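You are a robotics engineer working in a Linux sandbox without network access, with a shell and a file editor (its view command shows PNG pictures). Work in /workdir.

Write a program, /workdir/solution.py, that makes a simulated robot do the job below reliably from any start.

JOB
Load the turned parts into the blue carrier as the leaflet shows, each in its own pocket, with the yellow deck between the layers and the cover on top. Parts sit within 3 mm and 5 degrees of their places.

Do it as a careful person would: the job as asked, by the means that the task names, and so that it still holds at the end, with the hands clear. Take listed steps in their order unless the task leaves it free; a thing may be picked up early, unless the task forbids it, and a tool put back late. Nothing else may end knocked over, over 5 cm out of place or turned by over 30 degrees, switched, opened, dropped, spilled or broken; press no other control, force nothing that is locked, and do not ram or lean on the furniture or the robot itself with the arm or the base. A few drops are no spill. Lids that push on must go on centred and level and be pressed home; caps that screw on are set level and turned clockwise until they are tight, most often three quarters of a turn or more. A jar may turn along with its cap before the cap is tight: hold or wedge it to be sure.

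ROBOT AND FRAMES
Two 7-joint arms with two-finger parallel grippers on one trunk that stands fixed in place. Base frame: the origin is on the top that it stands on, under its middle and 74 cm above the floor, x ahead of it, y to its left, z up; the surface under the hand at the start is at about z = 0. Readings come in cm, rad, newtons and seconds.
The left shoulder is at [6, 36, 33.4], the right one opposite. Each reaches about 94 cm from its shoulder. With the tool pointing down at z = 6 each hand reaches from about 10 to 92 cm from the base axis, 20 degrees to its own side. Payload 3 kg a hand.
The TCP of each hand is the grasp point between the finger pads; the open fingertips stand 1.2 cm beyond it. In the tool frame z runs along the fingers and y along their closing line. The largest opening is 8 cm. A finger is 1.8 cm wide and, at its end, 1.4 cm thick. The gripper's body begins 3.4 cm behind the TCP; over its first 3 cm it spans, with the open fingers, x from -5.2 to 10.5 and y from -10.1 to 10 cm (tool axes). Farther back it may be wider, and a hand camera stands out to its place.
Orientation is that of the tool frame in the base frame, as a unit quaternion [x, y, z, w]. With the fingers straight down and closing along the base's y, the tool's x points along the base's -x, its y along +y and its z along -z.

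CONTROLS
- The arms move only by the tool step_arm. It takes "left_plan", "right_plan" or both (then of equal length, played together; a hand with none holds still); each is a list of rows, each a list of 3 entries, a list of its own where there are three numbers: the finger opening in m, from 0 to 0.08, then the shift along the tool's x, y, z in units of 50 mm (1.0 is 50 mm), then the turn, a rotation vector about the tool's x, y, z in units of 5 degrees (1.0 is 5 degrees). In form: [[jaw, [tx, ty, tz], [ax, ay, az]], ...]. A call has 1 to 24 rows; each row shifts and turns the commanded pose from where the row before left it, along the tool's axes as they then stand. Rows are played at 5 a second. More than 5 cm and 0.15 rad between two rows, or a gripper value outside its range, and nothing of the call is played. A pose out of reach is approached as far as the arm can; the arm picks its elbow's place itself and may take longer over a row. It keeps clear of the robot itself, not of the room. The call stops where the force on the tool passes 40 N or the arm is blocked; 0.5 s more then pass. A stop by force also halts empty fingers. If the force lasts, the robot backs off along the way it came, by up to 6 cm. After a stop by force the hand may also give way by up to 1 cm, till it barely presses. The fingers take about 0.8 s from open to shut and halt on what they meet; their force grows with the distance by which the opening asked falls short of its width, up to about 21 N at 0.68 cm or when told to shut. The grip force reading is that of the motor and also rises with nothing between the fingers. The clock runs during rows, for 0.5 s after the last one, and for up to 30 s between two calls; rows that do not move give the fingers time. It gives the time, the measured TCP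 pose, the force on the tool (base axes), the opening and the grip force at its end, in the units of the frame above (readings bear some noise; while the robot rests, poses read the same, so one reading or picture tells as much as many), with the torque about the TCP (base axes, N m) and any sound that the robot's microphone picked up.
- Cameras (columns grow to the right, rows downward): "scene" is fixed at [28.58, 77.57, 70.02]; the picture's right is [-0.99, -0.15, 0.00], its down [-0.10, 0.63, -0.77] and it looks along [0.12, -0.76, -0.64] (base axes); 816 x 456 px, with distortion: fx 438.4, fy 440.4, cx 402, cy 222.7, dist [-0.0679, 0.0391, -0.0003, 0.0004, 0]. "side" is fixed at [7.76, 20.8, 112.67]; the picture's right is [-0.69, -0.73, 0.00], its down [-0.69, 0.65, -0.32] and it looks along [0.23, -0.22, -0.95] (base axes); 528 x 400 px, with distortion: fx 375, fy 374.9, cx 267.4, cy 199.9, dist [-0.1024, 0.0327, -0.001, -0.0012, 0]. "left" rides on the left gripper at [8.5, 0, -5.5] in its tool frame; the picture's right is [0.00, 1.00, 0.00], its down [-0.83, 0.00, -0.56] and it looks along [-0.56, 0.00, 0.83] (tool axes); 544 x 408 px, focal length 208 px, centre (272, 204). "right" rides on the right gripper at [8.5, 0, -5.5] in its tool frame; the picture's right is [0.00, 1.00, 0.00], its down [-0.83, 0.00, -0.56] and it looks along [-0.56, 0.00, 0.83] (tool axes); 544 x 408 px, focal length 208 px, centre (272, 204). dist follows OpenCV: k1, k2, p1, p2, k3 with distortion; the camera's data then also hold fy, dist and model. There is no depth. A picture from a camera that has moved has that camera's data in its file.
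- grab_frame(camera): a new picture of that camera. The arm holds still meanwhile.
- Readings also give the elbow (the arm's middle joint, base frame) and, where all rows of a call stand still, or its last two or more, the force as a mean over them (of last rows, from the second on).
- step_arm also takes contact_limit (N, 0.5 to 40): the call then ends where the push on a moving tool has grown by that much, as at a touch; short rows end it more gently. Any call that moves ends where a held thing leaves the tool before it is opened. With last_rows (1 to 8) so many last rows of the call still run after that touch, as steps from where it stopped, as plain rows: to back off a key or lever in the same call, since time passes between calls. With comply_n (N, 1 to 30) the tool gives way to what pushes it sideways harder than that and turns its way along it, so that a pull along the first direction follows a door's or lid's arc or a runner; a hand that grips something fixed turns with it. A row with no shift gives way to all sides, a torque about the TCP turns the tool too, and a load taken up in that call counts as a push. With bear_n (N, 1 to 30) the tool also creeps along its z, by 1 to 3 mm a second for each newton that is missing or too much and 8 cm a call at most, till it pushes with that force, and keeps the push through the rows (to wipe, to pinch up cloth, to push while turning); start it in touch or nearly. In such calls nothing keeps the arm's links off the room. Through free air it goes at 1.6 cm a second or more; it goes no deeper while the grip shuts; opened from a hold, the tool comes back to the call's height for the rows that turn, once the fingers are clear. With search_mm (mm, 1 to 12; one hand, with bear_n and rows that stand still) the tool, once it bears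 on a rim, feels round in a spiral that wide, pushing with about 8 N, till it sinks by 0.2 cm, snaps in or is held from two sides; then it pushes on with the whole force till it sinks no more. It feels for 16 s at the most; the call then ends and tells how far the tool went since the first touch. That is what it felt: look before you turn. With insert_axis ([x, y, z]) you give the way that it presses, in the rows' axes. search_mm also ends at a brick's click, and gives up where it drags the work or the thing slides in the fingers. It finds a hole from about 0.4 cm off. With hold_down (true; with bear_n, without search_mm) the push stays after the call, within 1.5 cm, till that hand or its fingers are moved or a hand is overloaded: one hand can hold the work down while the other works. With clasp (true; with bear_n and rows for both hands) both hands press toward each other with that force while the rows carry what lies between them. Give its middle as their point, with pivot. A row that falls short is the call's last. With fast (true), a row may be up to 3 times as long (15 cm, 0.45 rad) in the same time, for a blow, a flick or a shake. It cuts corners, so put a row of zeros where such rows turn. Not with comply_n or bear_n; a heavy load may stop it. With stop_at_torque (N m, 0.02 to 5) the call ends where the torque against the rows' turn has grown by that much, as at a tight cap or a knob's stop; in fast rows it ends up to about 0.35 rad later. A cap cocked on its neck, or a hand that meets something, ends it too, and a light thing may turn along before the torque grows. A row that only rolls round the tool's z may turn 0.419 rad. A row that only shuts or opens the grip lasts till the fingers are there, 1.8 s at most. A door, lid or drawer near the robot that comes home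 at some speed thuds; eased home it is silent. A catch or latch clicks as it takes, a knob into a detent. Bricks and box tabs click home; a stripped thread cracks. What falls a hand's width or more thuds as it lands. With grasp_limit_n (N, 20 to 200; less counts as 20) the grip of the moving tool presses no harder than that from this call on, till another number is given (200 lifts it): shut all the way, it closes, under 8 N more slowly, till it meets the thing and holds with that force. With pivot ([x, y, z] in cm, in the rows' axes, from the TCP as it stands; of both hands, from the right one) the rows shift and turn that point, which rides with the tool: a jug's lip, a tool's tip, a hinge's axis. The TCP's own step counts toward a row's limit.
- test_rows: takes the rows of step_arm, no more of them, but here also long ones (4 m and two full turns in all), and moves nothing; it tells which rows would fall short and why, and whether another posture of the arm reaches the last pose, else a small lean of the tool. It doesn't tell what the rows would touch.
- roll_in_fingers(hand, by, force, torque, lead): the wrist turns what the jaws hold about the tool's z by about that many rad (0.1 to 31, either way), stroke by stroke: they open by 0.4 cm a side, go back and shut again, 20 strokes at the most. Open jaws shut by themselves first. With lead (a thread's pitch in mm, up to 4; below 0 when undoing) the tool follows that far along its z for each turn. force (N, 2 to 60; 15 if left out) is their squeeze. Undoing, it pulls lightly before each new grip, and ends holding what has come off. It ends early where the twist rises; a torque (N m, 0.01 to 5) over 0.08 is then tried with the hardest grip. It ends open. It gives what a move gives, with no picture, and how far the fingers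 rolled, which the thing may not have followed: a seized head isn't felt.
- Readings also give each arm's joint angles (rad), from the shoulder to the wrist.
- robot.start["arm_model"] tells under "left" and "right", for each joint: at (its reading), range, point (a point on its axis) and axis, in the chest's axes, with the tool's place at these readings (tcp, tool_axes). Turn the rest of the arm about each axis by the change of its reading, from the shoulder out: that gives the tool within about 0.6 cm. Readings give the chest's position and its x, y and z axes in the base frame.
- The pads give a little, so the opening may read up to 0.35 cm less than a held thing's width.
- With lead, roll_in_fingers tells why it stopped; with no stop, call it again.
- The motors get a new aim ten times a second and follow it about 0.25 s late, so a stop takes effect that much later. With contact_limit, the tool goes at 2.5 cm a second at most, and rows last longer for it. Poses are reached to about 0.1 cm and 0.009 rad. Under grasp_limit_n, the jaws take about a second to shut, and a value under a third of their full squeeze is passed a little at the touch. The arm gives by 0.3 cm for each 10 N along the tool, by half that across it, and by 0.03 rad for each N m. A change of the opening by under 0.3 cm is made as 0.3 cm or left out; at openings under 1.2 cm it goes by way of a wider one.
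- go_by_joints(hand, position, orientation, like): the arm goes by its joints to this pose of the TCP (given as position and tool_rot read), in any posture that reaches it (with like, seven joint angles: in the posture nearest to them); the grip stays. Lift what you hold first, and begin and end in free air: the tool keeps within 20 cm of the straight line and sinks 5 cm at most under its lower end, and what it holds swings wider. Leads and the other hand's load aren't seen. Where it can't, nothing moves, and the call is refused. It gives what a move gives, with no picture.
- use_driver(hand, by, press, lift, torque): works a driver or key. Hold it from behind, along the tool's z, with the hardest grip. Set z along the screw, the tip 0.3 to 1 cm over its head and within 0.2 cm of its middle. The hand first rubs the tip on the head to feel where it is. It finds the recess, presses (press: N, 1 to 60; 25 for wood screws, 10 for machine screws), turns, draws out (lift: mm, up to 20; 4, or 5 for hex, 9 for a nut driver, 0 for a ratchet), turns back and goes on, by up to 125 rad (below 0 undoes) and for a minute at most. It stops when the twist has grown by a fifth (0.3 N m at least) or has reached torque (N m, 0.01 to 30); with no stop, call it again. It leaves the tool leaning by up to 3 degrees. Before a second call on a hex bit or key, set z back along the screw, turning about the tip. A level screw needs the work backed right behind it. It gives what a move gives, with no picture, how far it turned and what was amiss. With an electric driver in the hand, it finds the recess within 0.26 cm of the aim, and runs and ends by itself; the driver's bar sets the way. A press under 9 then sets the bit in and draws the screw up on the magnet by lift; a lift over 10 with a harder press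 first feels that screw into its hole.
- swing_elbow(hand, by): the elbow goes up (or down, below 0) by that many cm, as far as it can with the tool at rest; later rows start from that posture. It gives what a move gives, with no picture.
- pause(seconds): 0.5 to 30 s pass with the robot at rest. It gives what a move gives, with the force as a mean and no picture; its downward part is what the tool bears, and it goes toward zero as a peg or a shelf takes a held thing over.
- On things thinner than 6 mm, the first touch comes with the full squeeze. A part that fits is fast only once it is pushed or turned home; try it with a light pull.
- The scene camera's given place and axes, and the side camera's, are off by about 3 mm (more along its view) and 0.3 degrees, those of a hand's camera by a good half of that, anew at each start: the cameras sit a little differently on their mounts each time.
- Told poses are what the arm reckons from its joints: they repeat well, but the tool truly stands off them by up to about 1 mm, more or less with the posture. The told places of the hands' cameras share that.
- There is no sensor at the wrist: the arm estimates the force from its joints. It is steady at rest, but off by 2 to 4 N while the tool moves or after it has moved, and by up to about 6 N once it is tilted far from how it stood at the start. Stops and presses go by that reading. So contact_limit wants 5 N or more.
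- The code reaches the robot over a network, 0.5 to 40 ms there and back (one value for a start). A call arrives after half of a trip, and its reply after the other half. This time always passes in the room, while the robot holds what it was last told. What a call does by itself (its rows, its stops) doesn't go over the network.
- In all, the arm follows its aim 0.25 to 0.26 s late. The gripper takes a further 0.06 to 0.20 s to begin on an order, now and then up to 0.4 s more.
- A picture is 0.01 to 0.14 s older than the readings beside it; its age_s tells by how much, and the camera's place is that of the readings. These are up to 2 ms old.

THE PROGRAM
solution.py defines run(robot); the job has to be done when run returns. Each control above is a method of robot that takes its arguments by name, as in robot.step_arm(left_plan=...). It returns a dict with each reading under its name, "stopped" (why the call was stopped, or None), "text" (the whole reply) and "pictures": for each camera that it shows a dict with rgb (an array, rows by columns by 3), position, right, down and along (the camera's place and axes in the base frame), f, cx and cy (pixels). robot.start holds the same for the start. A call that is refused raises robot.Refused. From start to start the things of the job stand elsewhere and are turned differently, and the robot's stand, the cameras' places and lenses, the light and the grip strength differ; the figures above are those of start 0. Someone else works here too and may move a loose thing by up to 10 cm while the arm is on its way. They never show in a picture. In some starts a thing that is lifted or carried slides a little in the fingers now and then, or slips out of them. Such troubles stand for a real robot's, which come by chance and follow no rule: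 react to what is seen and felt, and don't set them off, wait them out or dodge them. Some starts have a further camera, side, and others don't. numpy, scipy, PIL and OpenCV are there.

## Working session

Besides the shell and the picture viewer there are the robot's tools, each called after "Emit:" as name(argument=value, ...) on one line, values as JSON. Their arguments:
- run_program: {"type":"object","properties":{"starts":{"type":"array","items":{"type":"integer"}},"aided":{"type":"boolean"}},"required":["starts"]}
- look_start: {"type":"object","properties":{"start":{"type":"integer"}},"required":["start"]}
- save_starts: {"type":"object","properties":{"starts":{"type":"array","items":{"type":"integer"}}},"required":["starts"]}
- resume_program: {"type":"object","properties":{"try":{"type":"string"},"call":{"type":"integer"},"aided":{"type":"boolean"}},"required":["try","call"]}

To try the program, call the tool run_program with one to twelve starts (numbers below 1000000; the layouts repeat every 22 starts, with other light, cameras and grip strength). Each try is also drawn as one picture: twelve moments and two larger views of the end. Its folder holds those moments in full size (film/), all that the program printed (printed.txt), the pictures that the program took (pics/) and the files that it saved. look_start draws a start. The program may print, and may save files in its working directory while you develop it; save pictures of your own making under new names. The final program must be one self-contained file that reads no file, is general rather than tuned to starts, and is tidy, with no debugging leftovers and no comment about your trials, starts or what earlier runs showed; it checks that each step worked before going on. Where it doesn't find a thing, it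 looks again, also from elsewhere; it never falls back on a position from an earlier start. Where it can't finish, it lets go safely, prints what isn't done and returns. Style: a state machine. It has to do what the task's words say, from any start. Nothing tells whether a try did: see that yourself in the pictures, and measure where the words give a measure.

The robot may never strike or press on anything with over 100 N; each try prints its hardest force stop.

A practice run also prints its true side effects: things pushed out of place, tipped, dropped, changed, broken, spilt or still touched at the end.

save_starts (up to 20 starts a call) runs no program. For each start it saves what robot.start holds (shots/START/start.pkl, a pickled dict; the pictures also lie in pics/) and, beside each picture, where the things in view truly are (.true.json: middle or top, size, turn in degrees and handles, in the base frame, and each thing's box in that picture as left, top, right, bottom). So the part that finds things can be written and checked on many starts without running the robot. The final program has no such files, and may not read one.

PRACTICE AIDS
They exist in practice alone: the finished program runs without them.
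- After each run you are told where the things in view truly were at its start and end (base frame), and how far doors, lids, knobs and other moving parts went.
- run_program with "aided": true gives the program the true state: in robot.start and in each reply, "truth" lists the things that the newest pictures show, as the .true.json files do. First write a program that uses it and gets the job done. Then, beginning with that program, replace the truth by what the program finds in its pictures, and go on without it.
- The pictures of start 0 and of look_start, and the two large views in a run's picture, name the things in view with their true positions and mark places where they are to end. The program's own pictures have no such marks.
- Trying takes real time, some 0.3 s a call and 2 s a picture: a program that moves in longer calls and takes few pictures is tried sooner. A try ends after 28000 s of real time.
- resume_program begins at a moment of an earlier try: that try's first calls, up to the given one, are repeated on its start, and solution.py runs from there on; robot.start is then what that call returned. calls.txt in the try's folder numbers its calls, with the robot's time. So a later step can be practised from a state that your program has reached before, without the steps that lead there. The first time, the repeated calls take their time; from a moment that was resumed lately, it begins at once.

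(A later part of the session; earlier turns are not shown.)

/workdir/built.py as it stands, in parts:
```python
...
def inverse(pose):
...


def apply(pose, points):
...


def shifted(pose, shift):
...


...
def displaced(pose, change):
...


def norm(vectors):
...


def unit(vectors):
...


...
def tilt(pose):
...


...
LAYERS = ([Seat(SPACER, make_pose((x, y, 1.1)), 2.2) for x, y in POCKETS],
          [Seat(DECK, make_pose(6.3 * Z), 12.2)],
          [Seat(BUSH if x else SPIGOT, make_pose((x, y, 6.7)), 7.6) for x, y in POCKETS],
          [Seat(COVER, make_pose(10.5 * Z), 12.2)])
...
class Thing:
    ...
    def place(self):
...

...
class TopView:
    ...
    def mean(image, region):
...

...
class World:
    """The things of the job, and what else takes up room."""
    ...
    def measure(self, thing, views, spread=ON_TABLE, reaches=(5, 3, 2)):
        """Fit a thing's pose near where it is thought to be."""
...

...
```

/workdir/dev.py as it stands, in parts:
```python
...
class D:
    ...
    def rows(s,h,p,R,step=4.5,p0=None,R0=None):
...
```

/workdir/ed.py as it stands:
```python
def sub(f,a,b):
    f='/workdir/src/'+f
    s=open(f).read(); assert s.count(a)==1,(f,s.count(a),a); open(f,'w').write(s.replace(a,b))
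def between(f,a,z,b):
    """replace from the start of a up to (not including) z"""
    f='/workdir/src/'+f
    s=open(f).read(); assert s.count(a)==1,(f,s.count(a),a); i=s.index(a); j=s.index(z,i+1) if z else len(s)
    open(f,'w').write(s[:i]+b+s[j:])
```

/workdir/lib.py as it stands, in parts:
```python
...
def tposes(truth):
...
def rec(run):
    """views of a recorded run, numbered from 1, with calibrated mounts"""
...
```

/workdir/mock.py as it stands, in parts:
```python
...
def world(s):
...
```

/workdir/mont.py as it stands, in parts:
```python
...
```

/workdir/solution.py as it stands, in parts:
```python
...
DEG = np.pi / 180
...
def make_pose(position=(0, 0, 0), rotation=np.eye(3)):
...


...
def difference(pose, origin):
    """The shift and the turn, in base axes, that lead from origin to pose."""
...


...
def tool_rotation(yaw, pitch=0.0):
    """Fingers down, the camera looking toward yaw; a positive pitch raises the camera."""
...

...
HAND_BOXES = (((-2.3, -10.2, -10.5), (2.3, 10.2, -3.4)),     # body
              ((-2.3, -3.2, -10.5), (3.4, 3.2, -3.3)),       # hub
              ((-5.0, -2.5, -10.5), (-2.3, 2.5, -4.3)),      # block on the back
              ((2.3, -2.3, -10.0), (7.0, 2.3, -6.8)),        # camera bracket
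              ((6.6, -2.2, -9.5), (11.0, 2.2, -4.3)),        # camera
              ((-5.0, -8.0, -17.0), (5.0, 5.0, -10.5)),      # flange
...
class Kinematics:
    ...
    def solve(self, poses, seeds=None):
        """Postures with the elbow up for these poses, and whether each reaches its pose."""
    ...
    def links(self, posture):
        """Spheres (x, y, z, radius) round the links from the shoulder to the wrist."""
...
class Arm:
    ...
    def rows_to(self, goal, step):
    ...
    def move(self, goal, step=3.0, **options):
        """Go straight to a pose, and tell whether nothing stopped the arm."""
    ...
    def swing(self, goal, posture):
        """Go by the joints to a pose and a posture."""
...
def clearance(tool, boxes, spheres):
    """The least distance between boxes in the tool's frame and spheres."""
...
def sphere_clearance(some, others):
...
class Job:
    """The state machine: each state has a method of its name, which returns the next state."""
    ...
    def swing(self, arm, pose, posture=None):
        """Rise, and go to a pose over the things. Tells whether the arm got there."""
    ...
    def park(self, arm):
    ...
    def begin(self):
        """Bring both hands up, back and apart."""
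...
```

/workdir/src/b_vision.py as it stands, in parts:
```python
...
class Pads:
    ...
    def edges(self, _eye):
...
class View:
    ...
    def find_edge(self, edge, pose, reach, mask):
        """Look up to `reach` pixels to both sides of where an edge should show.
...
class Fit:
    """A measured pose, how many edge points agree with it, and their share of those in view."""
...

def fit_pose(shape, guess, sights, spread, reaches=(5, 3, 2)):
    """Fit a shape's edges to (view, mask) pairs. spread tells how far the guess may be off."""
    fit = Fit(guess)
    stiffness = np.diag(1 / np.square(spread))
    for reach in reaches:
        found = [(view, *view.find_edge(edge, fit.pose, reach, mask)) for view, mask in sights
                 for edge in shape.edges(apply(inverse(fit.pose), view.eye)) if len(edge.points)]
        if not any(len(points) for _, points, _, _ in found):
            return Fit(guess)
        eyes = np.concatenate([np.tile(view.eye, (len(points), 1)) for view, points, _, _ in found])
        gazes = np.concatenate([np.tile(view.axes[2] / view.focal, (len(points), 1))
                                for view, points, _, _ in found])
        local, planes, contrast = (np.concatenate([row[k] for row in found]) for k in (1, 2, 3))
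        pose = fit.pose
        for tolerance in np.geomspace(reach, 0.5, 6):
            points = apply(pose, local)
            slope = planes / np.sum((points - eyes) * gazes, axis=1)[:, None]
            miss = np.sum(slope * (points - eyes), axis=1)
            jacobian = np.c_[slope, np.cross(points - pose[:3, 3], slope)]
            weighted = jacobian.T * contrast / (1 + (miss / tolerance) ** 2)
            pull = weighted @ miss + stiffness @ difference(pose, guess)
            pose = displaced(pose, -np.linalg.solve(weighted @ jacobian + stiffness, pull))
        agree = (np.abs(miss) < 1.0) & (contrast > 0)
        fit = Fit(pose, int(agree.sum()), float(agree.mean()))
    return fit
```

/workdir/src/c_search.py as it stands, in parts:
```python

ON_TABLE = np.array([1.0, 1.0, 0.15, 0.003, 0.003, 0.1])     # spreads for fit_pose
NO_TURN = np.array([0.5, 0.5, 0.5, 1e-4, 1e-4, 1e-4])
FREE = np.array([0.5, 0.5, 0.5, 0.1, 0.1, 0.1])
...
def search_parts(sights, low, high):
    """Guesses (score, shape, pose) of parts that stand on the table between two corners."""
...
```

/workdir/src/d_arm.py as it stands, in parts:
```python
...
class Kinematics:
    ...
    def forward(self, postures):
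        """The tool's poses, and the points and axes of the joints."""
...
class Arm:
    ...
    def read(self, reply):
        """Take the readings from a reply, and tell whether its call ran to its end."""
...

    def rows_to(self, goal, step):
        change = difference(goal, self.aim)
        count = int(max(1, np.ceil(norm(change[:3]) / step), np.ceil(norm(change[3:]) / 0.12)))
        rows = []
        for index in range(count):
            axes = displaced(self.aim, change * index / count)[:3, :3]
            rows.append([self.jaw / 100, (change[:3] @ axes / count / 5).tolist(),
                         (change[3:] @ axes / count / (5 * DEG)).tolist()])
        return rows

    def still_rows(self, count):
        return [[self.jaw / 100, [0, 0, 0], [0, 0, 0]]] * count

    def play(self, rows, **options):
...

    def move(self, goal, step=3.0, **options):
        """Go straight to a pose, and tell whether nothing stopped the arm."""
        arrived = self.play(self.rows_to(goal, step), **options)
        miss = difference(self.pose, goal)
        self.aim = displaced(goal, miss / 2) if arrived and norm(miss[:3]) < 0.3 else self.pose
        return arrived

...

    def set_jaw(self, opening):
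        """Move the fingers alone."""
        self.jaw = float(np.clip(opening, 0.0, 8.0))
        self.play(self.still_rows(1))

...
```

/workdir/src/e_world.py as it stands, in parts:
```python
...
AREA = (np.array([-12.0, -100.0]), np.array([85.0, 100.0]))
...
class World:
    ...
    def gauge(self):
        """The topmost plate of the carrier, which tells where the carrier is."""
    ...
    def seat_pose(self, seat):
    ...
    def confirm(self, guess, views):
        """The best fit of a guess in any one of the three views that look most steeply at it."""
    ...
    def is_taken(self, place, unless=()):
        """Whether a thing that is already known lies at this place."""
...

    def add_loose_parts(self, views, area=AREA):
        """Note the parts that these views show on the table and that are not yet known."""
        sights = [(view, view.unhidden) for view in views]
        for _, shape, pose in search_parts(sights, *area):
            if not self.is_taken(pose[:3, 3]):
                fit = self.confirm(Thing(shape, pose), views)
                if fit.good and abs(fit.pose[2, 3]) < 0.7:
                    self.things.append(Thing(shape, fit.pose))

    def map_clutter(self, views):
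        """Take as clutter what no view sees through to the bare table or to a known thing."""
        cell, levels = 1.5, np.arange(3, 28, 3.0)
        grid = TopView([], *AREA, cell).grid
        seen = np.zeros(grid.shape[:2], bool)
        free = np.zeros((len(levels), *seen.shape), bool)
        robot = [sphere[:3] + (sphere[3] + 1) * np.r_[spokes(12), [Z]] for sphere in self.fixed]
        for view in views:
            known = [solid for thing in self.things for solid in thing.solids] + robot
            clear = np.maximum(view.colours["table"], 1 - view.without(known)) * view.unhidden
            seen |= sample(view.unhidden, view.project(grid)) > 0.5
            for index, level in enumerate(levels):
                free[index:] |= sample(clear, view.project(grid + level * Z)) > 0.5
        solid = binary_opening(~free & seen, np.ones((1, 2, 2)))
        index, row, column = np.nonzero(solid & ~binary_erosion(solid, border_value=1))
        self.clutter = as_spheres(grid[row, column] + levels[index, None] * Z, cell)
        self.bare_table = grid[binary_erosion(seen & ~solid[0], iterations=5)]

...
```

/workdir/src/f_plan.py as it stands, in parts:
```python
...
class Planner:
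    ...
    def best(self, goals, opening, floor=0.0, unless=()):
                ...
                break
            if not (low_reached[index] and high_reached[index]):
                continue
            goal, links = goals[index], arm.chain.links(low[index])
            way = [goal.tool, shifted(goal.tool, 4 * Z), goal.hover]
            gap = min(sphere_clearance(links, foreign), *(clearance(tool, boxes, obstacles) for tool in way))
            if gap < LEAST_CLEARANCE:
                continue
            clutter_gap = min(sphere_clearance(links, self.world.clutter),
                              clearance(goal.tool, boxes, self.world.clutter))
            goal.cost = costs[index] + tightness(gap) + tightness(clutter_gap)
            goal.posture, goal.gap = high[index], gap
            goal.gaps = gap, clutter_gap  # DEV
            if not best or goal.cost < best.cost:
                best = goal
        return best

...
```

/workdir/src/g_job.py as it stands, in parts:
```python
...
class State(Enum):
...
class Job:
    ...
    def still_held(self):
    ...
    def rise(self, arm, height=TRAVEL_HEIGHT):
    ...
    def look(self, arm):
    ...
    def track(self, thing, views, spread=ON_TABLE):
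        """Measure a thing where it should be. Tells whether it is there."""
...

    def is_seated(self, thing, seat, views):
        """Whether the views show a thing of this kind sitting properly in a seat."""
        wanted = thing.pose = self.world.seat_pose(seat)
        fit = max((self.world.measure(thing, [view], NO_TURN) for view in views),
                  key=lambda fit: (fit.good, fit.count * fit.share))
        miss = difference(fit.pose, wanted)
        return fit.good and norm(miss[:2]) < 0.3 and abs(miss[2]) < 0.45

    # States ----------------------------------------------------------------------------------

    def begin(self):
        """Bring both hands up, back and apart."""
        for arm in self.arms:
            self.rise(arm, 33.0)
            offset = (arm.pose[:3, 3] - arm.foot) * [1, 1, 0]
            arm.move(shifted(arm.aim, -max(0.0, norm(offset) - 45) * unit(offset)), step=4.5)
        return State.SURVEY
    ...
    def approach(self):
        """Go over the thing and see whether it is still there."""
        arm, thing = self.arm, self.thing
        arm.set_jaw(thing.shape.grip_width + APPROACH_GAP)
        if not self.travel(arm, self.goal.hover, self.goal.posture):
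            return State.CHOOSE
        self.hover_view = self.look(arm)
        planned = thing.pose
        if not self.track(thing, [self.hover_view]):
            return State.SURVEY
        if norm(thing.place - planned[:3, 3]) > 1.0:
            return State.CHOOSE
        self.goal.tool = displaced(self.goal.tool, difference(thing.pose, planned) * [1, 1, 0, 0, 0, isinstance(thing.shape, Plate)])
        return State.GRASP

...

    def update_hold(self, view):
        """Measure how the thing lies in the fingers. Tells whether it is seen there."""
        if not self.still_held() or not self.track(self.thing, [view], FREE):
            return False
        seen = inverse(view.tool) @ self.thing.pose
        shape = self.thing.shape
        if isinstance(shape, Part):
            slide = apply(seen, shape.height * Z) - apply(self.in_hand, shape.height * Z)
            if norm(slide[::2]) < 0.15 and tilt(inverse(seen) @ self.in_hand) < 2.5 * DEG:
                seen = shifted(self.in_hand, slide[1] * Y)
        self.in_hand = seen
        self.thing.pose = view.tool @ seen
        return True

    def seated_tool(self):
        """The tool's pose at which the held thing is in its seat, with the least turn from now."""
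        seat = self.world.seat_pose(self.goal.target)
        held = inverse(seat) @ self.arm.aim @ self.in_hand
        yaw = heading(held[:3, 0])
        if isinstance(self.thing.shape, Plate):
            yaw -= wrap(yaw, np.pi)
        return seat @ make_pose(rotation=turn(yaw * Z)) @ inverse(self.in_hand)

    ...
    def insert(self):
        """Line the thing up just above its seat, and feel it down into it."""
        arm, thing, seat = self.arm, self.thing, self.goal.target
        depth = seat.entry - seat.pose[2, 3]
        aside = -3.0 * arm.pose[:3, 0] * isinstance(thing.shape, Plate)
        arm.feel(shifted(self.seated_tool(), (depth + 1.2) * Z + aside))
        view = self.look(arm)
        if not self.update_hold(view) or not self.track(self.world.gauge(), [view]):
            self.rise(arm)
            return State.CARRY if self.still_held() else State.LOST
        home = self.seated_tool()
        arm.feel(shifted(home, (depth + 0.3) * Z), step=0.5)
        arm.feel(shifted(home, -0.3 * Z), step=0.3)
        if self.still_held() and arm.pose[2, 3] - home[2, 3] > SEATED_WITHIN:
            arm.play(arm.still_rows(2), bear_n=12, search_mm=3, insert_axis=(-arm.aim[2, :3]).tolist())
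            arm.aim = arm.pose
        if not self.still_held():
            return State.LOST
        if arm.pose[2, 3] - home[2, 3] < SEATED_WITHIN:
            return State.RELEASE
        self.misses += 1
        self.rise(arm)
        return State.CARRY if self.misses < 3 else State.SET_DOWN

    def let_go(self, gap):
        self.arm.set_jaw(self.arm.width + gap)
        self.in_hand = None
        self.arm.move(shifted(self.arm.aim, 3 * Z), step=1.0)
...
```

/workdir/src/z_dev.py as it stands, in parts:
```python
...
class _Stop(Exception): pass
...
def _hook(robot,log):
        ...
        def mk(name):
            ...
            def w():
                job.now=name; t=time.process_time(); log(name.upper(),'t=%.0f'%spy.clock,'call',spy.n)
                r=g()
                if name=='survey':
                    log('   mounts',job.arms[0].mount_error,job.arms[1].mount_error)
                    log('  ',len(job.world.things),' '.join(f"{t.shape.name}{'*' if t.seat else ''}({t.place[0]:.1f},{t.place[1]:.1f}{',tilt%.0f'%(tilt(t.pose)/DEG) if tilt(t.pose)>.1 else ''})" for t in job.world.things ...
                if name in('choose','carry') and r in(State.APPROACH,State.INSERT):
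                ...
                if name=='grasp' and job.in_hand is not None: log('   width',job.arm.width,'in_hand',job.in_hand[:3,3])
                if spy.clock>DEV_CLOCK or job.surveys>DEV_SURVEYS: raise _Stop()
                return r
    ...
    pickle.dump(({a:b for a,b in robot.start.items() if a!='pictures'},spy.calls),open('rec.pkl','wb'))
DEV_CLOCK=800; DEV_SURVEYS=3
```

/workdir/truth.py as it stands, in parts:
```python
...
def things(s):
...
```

View /workdir/tmp/m.png

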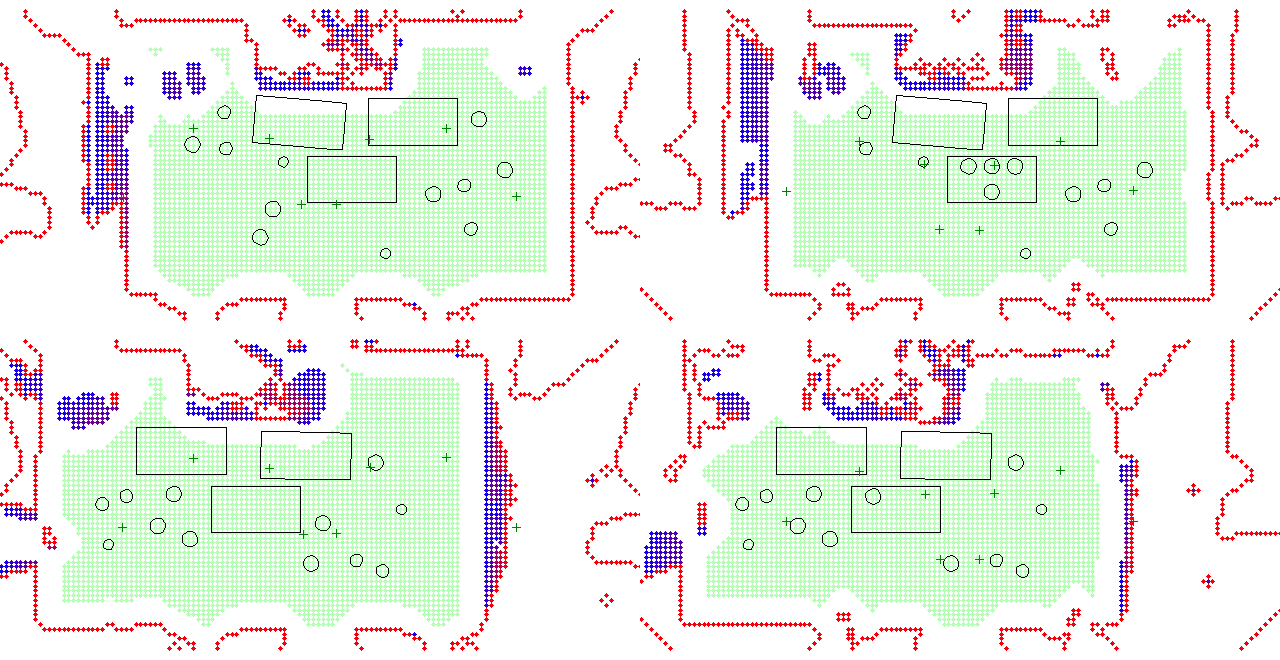

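```bash
cd /workdir && cat src/[a-y]_*.py > solution.py && cat >> solution.py <<'E'
np.set_printoptions(precision=2,suppress=True,linewidth=200)
def run(robot):
    out=open('log.txt','w')
    def log(*a): print(*a,file=out,flush=True)
    job=Job(robot); job.begin(); L,R=job.arms
    job.park(L)
    mid=make_pose((40,-5,24),tool_rotation(45*DEG))
    job.swing(R,mid)
    for p,yaw,pit in (((31.2,29,19),100,0),((31.2,29,4),100,0),((27,35.3,19),180,-20),((27,35.3,4),180,-20),((25,31,19),148,0),((25,31,4),148,0),((16,23,19),100,-20),((16,23,4),100,-20),((14,25.5,19),100,-20),((14,25.5,4),100,-20),((8.4,20.5,19),90,0),((8.4,20.5,4),90,0),((8.4,20.5,19),90,-12)):
        g=make_pose(p,tool_rotation(yaw*DEG,pit*DEG)); rows=R.rows_to(g,4.9)
        q,ok=R.chain.solve(g)
        log(p,yaw,pit,ok,'gap %.1f %.1f'%(sphere_clearance(R.chain.links(q[0]),L.parked_links),clearance(g,HAND_BOXES,L.parked_links)),robot.test_rows(right_plan=rows[:24])['text'][:400].replace('\n',' '))
    for p,yaw,pit in (((31.2,29,19),100,0),((31.2,20,19),100,0),((45,22,19),60,0),((8.4,20.5,19),90,0),((25,31,19),148,0)):
        g=make_pose(p,tool_rotation(yaw*DEG,pit*DEG)); q=R.chain.solve(g)[0][0]
        ok=R.swing(g,q); log('swing',p,ok,R.posture,q)
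        if not ok:
            ok=R.move(g,4.5); log('  move',ok,difference(R.pose,g),R.posture)
            R.move(mid,4.5)
        else: R.swing(mid,R.chain.solve(mid)[0][0])
E
```

```text
(no output)
```

Emit:
run_program(starts=[8], aided=true)

```text
start 8: the program ran to its end; ended at 36 s after 32 calls; force stops 0; side effects: none; picture: runs/010_start8/film.png
truly, at the start (base frame, cm): yellow middle deck middle [43.5, 0.4, 1.8], turned -90.0 degrees; blue carrier cover middle [43.3, -32.3, 1.5], turned -94.0 degrees; large turned spacer middle [10.8, 4.0, 2.5], turned -88.0 degrees; bored bush middle [2.5, 17.7, 1.8], turned 83.0 degrees; large turned spacer middle [31.3, 29.0, 2.5], turned 70.0 degrees; stepped spigot middle [17.9, 9.9, 1.8], turned -125.0 degrees; large turned spacer middle [3.1, 10.5, 2.5], turned 81.0 degrees; bored bush middle [21.8, -32.9, 1.8], turned -87.0 degrees; large turned spacer middle [17.1, -47.5, 2.5], turned 156.0 degrees; bored bush middle [40.9, 27.3, 1.8], turned 104.0 degrees; large turned spacer middle [24.2, -58.4, 2.5], turned -32.0 degrees; stepped spigot middle [27.7, -47.8, 1.8], turned 62.0 degrees; large turned spacer middle [9.3, -57.9, 2.5], turned 3.0 degrees; bored bush middle [42.9, -53.7, 1.8], turned 53.0 degrees; leaflet middle [63.8, -19.2, 13.3], turned -89.0 degrees; ear defenders middle [61.0, 39.0, 4.1], turned -70.0 degrees
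truly, at the end (base frame, cm): yellow middle deck middle [43.5, 0.4, 1.8], turned -90.0 degrees; blue carrier cover middle [43.3, -32.3, 1.5], turned -94.0 degrees; large turned spacer middle [10.8, 4.0, 2.5], turned -88.0 degrees; bored bush middle [2.5, 17.7, 1.8], turned 83.0 degrees; large turned spacer middle [31.3, 29.0, 2.5], turned 70.0 degrees; stepped spigot middle [17.9, 9.9, 1.8], turned -125.0 degrees; large turned spacer middle [3.1, 10.5, 2.5], turned 81.0 degrees; bored bush middle [21.8, -32.9, 1.8], turned -87.0 degrees; large turned spacer middle [17.1, -47.5, 2.5], turned 156.0 degrees; bored bush middle [40.9, 27.3, 1.8], turned 104.0 degrees; large turned spacer middle [24.2, -58.4, 2.5], turned -32.0 degrees; stepped spigot middle [27.7, -47.8, 1.8], turned 62.0 degrees; large turned spacer middle [9.3, -57.9, 2.5], turned 3.0 degrees; bored bush middle [42.9, -53.7, 1.8], turned 53.0 degrees; blue carrier base middle [26.5, -15.0, 6.1], turned -90.0 degrees; leaflet middle [63.8, -19.2, 13.3], turned -89.0 degrees
```

```bash
cd /workdir && cat runs/010_start8/log.txt
```

```text
(31.2, 29, 19) 100 0 [ True] gap 3.0 4.2 every row is in reach
(31.2, 29, 4) 100 0 [ True] gap 4.1 7.6 every row is in reach
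(27, 35.3, 19) 180 -20 [ True] gap 3.0 7.9 every row is in reach
(27, 35.3, 4) 180 -20 [ True] gap 1.9 13.3 every row is in reach
(25, 31, 19) 148 0 [ True] gap -0.9 1.1 every row is in reach
(25, 31, 4) 148 0 [ True] gap 0.4 1.4 every row is in reach
(16, 23, 19) 100 -20 [ True] gap 9.5 3.7 every row is in reach
(16, 23, 4) 100 -20 [ True] gap 9.3 9.1 every row is in reach
(14, 25.5, 19) 100 -20 [ True] gap 8.1 1.0 every row is in reach
(14, 25.5, 4) 100 -20 [ True] gap 9.1 6.4 right hand would fall short: row 10 (row 10: the arm would meet the robot's body; short by 1.1 cm and 0.017 rad; no clear posture reaches the last pose from here; it does with the tool turned by [0.157, 0.209, 0.07] rad about the base axes)
(8.4, 20.5, 19) 90 0 [ True] gap 9.0 1.0 every row is in reach
(8.4, 20.5, 4) 90 0 [ True] gap 10.2 1.6 every row is in reach
(8.4, 20.5, 19) 90 -12 [ True] gap 12.9 4.0 every row is in reach
swing (31.2, 29, 19) False [ 0.71 -0.13  0.03  2.48  0.01  0.79 -0.05] [ 1.2   0.6  -0.    1.58 -0.    0.96 -0.54]
  move True [-0.06 -0.03 -0.07 -0.   -0.   -0.  ] [ 1.    0.62  0.24  1.57 -0.17  0.97 -0.45]
swing (31.2, 20, 19) True [ 1.11  0.36  0.04  1.96 -0.01  0.82 -0.59] [ 1.15  0.36 -0.    1.96 -0.    0.82 -0.6 ]
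swing (45, 22, 19) True [ 0.95  0.61  0.04  1.56 -0.02  0.97 -0.06] [ 0.98  0.61  0.    1.57 -0.    0.97 -0.07]
swing (8.4, 20.5, 19) True [ 1.49  0.24  0.04  2.15 -0.01  0.75 -0.03] [ 1.53  0.24 -0.    2.15 -0.    0.75 -0.04]
swing (25, 31, 19) False [ 0.77 -0.13 -0.03  2.48 -0.01  0.79 -0.04] [ 1.29  0.6  -0.    1.58 -0.    0.96 -1.29]
  move True [-0.23 -0.03  0.07 -0.   -0.    0.01] [ 0.57  0.88  0.97  1.54 -0.77  1.16 -0.89]
```

```bash
cd /workdir && grep -h -A2 SURVEY runs/009_start18/log.txt runs/008_start0/log.txt | grep " 16 " | cut -c150-; python - <<'E'
from ed import *
between('b_vision.py','def fit_pose(',None,'''def fit_pose(shape, guess, sights, spread, reaches=(5, 3, 2)):
    """Fit a shape's edges to (view, mask) pairs. spread tells how far the guess may be off.

    Blur makes a bright face look larger than it is, so that swell is fitted along with the pose.
    """
    fit, swell = Fit(guess), 0.0
    stiffness = np.diag(1 / np.square([*spread, 1.0]))
    for reach in reaches:
        found = [(view, *view.find_edge(edge, fit.pose, reach, mask)) for view, mask in sights
                 for edge in shape.edges(apply(inverse(fit.pose), view.eye)) if len(edge.points)]
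        if not any(len(points) for _, points, _, _ in found):
            return Fit(guess)
        eyes = np.concatenate([np.tile(view.eye, (len(points), 1)) for view, points, _, _ in found])
        gazes = np.concatenate([np.tile(view.axes[2] / view.focal, (len(points), 1))
                                for view, points, _, _ in found])
        local, planes, contrast = (np.concatenate([row[k] for row in found]) for k in (1, 2, 3))
        pose = fit.pose
        for tolerance in np.geomspace(reach, 0.5, 6):
            points = apply(pose, local)
            slope = planes / np.sum((points - eyes) * gazes, axis=1)[:, None]
            miss = np.sum(slope * (points - eyes), axis=1) + swell
            jacobian = np.c_[slope, np.cross(points - pose[:3, 3], slope), np.ones(len(miss))]
            weighted = jacobian.T * contrast / (1 + (miss / tolerance) ** 2)
            pull = weighted @ miss + stiffness @ np.r_[difference(pose, guess), swell]
            step = -np.linalg.solve(weighted @ jacobian + stiffness, pull)
            pose, swell = displaced(pose, step[:6]), swell + step[6]
        agree = (np.abs(miss) < 1.0) & (contrast > 0)
        fit = Fit(pose, int(agree.sum()), float(agree.mean()) * (abs(swell) < 1.5))
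        fit.swell = swell  # DEV
    return fit
''')
sub('f_plan.py','sphere_clearance(links, self.world.clutter)','sphere_clearance(links[-7:], self.world.clutter)')
E
cat > t_fit.py <<'E'
from lib import *
from collections import defaultdict
R=defaultdict(list)
for r in sys.argv[1:]:
    V,arms,calls=rec(r)
    for v in V[1:]:
        W=World(arms); W.things=[Thing(a,b) for a,b in tposes(v.truth)]
        for t in W.things:
            if t.place[2]>1.3 and norm(t.place-v.tool[:3,3])<5: continue
            if unit(v.eye-t.place)[2]<.7: continue
            f=W.measure(t,[v],np.array([1,1,.05,.003,.003,.1]))
            if f.count>=15:
                d=difference(f.pose,t.pose); u=unit((t.place-v.eye)[:2]); R[t.shape.name,bool(t.place[2]>.5),bool(v.tool[2,3]>25),v.arm.name,r[-3:]].append([f.good,f.share,f.swell,d[:2]@u,norm(d[:2]),d[2]])
for k in sorted(R): a=np.array(R[k]); print(*k,len(a),np.median(a,0).round(2)[1:],'good %.2f'%a[:,0].mean(),'maxd %.2f'%a[a[:,0]>0,4].max(initial=0))
E
python t_fit.py 009_start0 009_start18 | grep -E "^(spacer|carrier)"
```

```text
acer(27.1,-1.0) spigot(20.2,66.2) bush(33.0,68.0) bush(15.4,-11.5) spigot(31.1,-25.3) bush(12.1,-19.5) bush(35.5,60.5) spigot(6.7,27.1)
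 bush(15.7,-47.4) spigot(37.0,11.4) spacer(50.3,-49.8) spacer(26.8,-35.6) bush(29.2,-45.4) bush(52.5,30.0) bush(41.2,29.3) spigot(60.8,-21.2)
carrier False False left rt0 6 [ 1.   -0.02 -0.03  0.07 -0.02] good 1.00 maxd 0.08
carrier False False left t18 29 [ 0.99 -0.21  0.02  0.03 -0.03] good 1.00 maxd 0.09
carrier False False right rt0 10 [ 0.97 -0.14  0.01  0.07  0.01] good 1.00 maxd 0.19
carrier False True left rt0 5 [ 1.   -0.1  -0.04  0.09 -0.01] good 1.00 maxd 0.17
carrier False True left t18 6 [ 0.99 -0.25 -0.04  0.07  0.01] good 1.00 maxd 0.10
carrier False True right rt0 7 [ 1.   -0.16 -0.07  0.12  0.  ] good 1.00 maxd 0.23
carrier False True right t18 3 [ 1.   -0.18 -0.16  0.16 -0.01] good 1.00 maxd 0.22
spacer False False left rt0 6 [ 0.97 -0.27 -0.04  0.09 -0.  ] good 1.00 maxd 0.20
spacer False False left t18 49 [ 1.   -0.31 -0.05  0.11 -0.  ] good 0.98 maxd 0.19
spacer False False right rt0 8 [ 0.98 -0.21 -0.06  0.11 -0.  ] good 1.00 maxd 0.15
spacer False True left rt0 6 [1.   0.13 0.02 0.14 0.  ] good 1.00 maxd 0.26
spacer False True left t18 24 [ 1.   -0.18 -0.04  0.1  -0.  ] good 1.00 maxd 0.19
spacer False True right rt0 18 [ 1.   -0.1  -0.13  0.24 -0.  ] good 1.00 maxd 0.45
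spacer False True right t18 12 [ 1.   -0.24 -0.03  0.12 -0.  ] good 1.00 maxd 0.22
spacer True False left rt0 8 [ 0.93  0.45 -0.08  0.1   0.  ] good 0.88 maxd 0.15
spacer True False left t18 16 [ 0.95  0.82 -0.06  0.08  0.  ] good 1.00 maxd 0.16
spacer True False right rt0 21 [ 0.9   0.15 -0.05  0.11  0.  ] good 1.00 maxd 0.20
spacer True True left rt0 14 [ 0.92  0.42 -0.12  0.13  0.  ] good 1.00 maxd 0.29
spacer True True left t18 4 [ 0.92  0.33 -0.06  0.11  0.  ] good 1.00 maxd 0.19
spacer True True right rt0 22 [ 0.94  0.24 -0.08  0.13  0.  ] good 1.00 maxd 0.47
spacer True True right t18 1 [ 0.88  0.19 -0.22  0.22 -0.  ] good 1.00 maxd 0.22
```

```bash
cd /workdir && python - <<'E'
from ed import *
between('d_arm.py','    def rows_to(self','    def still_rows','''    def rows(self, start, goal, step):
        change = difference(goal, start)
        count = int(max(1, np.ceil(norm(change[:3]) / step), np.ceil(norm(change[3:]) / 0.12)))
        axes = [displaced(start, change * index / count)[:3, :3] for index in range(count)]
        return [[self.jaw / 100, (change[:3] @ frame / count / 5).tolist(),
                 (change[3:] @ frame / count / (5 * DEG)).tolist()] for frame in axes]

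''')
between('d_arm.py','    def move(self','    def set_jaw','''    def move(self, *poses, step=3.0, **options):
        """Go straight from pose to pose, and tell whether the arm got to the last one."""
        rows = [row for leg in zip((self.aim, *poses), poses) for row in self.rows(*leg, step)]
        unstopped = self.play(rows, **options)
        miss = difference(self.pose, poses[-1])
        arrived = unstopped and norm(miss[:3]) < 0.4
        self.aim = displaced(poses[-1], miss / 2) if arrived else self.pose
        return arrived

    def feel(self, goal, force=9.0, step=2.0):
        """Go slowly toward a pose until something is touched, and tell whether nothing was."""
        return self.move(goal, step=step, contact_limit=force)

    def swing(self, goal, posture):
        """Go by the joints to a pose and a posture, or else in rows along the same way."""
        try:
            arrived = self.read(self.robot.go_by_joints(
                hand=self.name, position=goal[:3, 3].tolist(), like=posture.tolist(),
                orientation=Rotation.from_matrix(goal[:3, :3]).as_quat().tolist()))
        except self.robot.Refused:
            return self.move(*self.chain.forward(np.linspace(self.posture, posture, 6)[1:-1])[0], goal)
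        self.aim = self.pose
        return arrived

''')
sub('c_search.py','''NO_TURN = ''','''LEVEL = np.array([1.0, 1.0, 0.03, 1e-4, 1e-4, 1e-4])
NO_TURN = ''')
sub('c_search.py','[1.0, 1.0, 0.15, 0.003, 0.003, 0.1]','[1.0, 1.0, 0.1, 0.003, 0.003, 0.1]')
between('g_job.py','    def is_seated','    # States','''    def is_seated(self, thing, seat, views):
        """Whether a view shows a thing of this kind where it would show if it sat in a seat."""
        wanted = thing.pose = self.world.seat_pose(seat)
        for view in views:
            fit = self.world.measure(thing, [view], LEVEL)
            tolerance = 0.15 + 0.01 * norm(thing.place - view.eye)
            if fit.good and norm(difference(fit.pose, wanted)[:2]) < tolerance:
                return True
        return False

''')
between('g_job.py','    def update_hold','    def seated_tool','''    def update_hold(self, view):
        """Measure whether the thing has slid in the fingers, and note how it lies there now."""
        shape = self.thing.shape
        if not self.track(self.thing, [view], FREE):
            return
        seen = inverse(view.tool) @ self.thing.pose
        if isinstance(shape, Part):
            slide = apply(seen, shape.height * Z) - apply(self.in_hand, shape.height * Z)
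            if norm(slide[::2]) < 0.2 and tilt(inverse(seen) @ self.in_hand) < 2.5 * DEG:
                seen = shifted(self.in_hand, slide[1] * Y)
        self.in_hand = seen
        self.thing.pose = view.tool @ seen

''')
sub('g_job.py','''        view = self.look(arm)
        if not self.update_hold(view):
            return State.SET_DOWN if self.still_held() else State.LOST
        gauge''','''        view = self.look(arm)
        if not self.still_held():
            return State.LOST
        self.update_hold(view)
        gauge''')
sub('g_job.py','''        arm.feel(shifted(self.seated_tool(), (depth + 1.2) * Z + aside))
        view = self.look(arm)
        if not self.update_hold(view) or not self.track(self.world.gauge(), [view]):
            self.rise(arm)
            return State.CARRY if self.still_held() else State.LOST
''','''        free = arm.feel(shifted(self.seated_tool(), (depth + 1.2) * Z + aside))
        view = self.look(arm)
        if not self.still_held():
            return State.LOST
        self.update_hold(view)
        if not free or not self.track(self.world.gauge(), [view]):
            return self.missed()
''')
sub('g_job.py','''            return State.RELEASE
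        self.misses += 1
        self.rise(arm)
        return State.CARRY if self.misses < 3 else State.SET_DOWN
''','''            return State.RELEASE
        return self.missed()

    def missed(self):
        self.misses += 1
        self.rise(self.arm)
        return State.CARRY if self.misses < 3 else State.SET_DOWN
''')
between('e_world.py','    def add_loose_parts','    def map_clutter','''    def lacks(self, shape):
        needed = sum(seat.shape is shape for layer in LAYERS for seat in layer)
        return sum(thing.shape is shape for thing in self.things) < needed

    def add_loose_parts(self, views, area=AREA):
        """Note the parts that these views show on the table and that are not yet known."""
        sights = [(view, view.unhidden) for view in views]
        for _, shape, pose in search_parts(sights, *area):
            on_robot = np.any(norm(self.fixed[:, :3] - pose[:3, 3]) < self.fixed[:, 3] + 1)
            if self.lacks(shape) and not on_robot and not self.is_taken(pose[:3, 3]):
                fit = self.confirm(Thing(shape, pose), views)
                if fit.good and abs(fit.pose[2, 3]) < 0.7:
                    self.things.append(Thing(shape, fit.pose))

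''')
sub('z_dev.py','''                if spy.clock>DEV_CLOCK or''','''                job.hist=getattr(job,'hist',[])+[name]
                if job.hist[-24:].count('release')==0 and len(job.hist)>24: raise _Stop()
                if spy.clock>DEV_CLOCK or''')
sub('z_dev.py',"DEV_CLOCK=800; DEV_SURVEYS=3","DEV_CLOCK=900; DEV_SURVEYS=4")
E
./build.sh
```

```text
1454 solution.py
```

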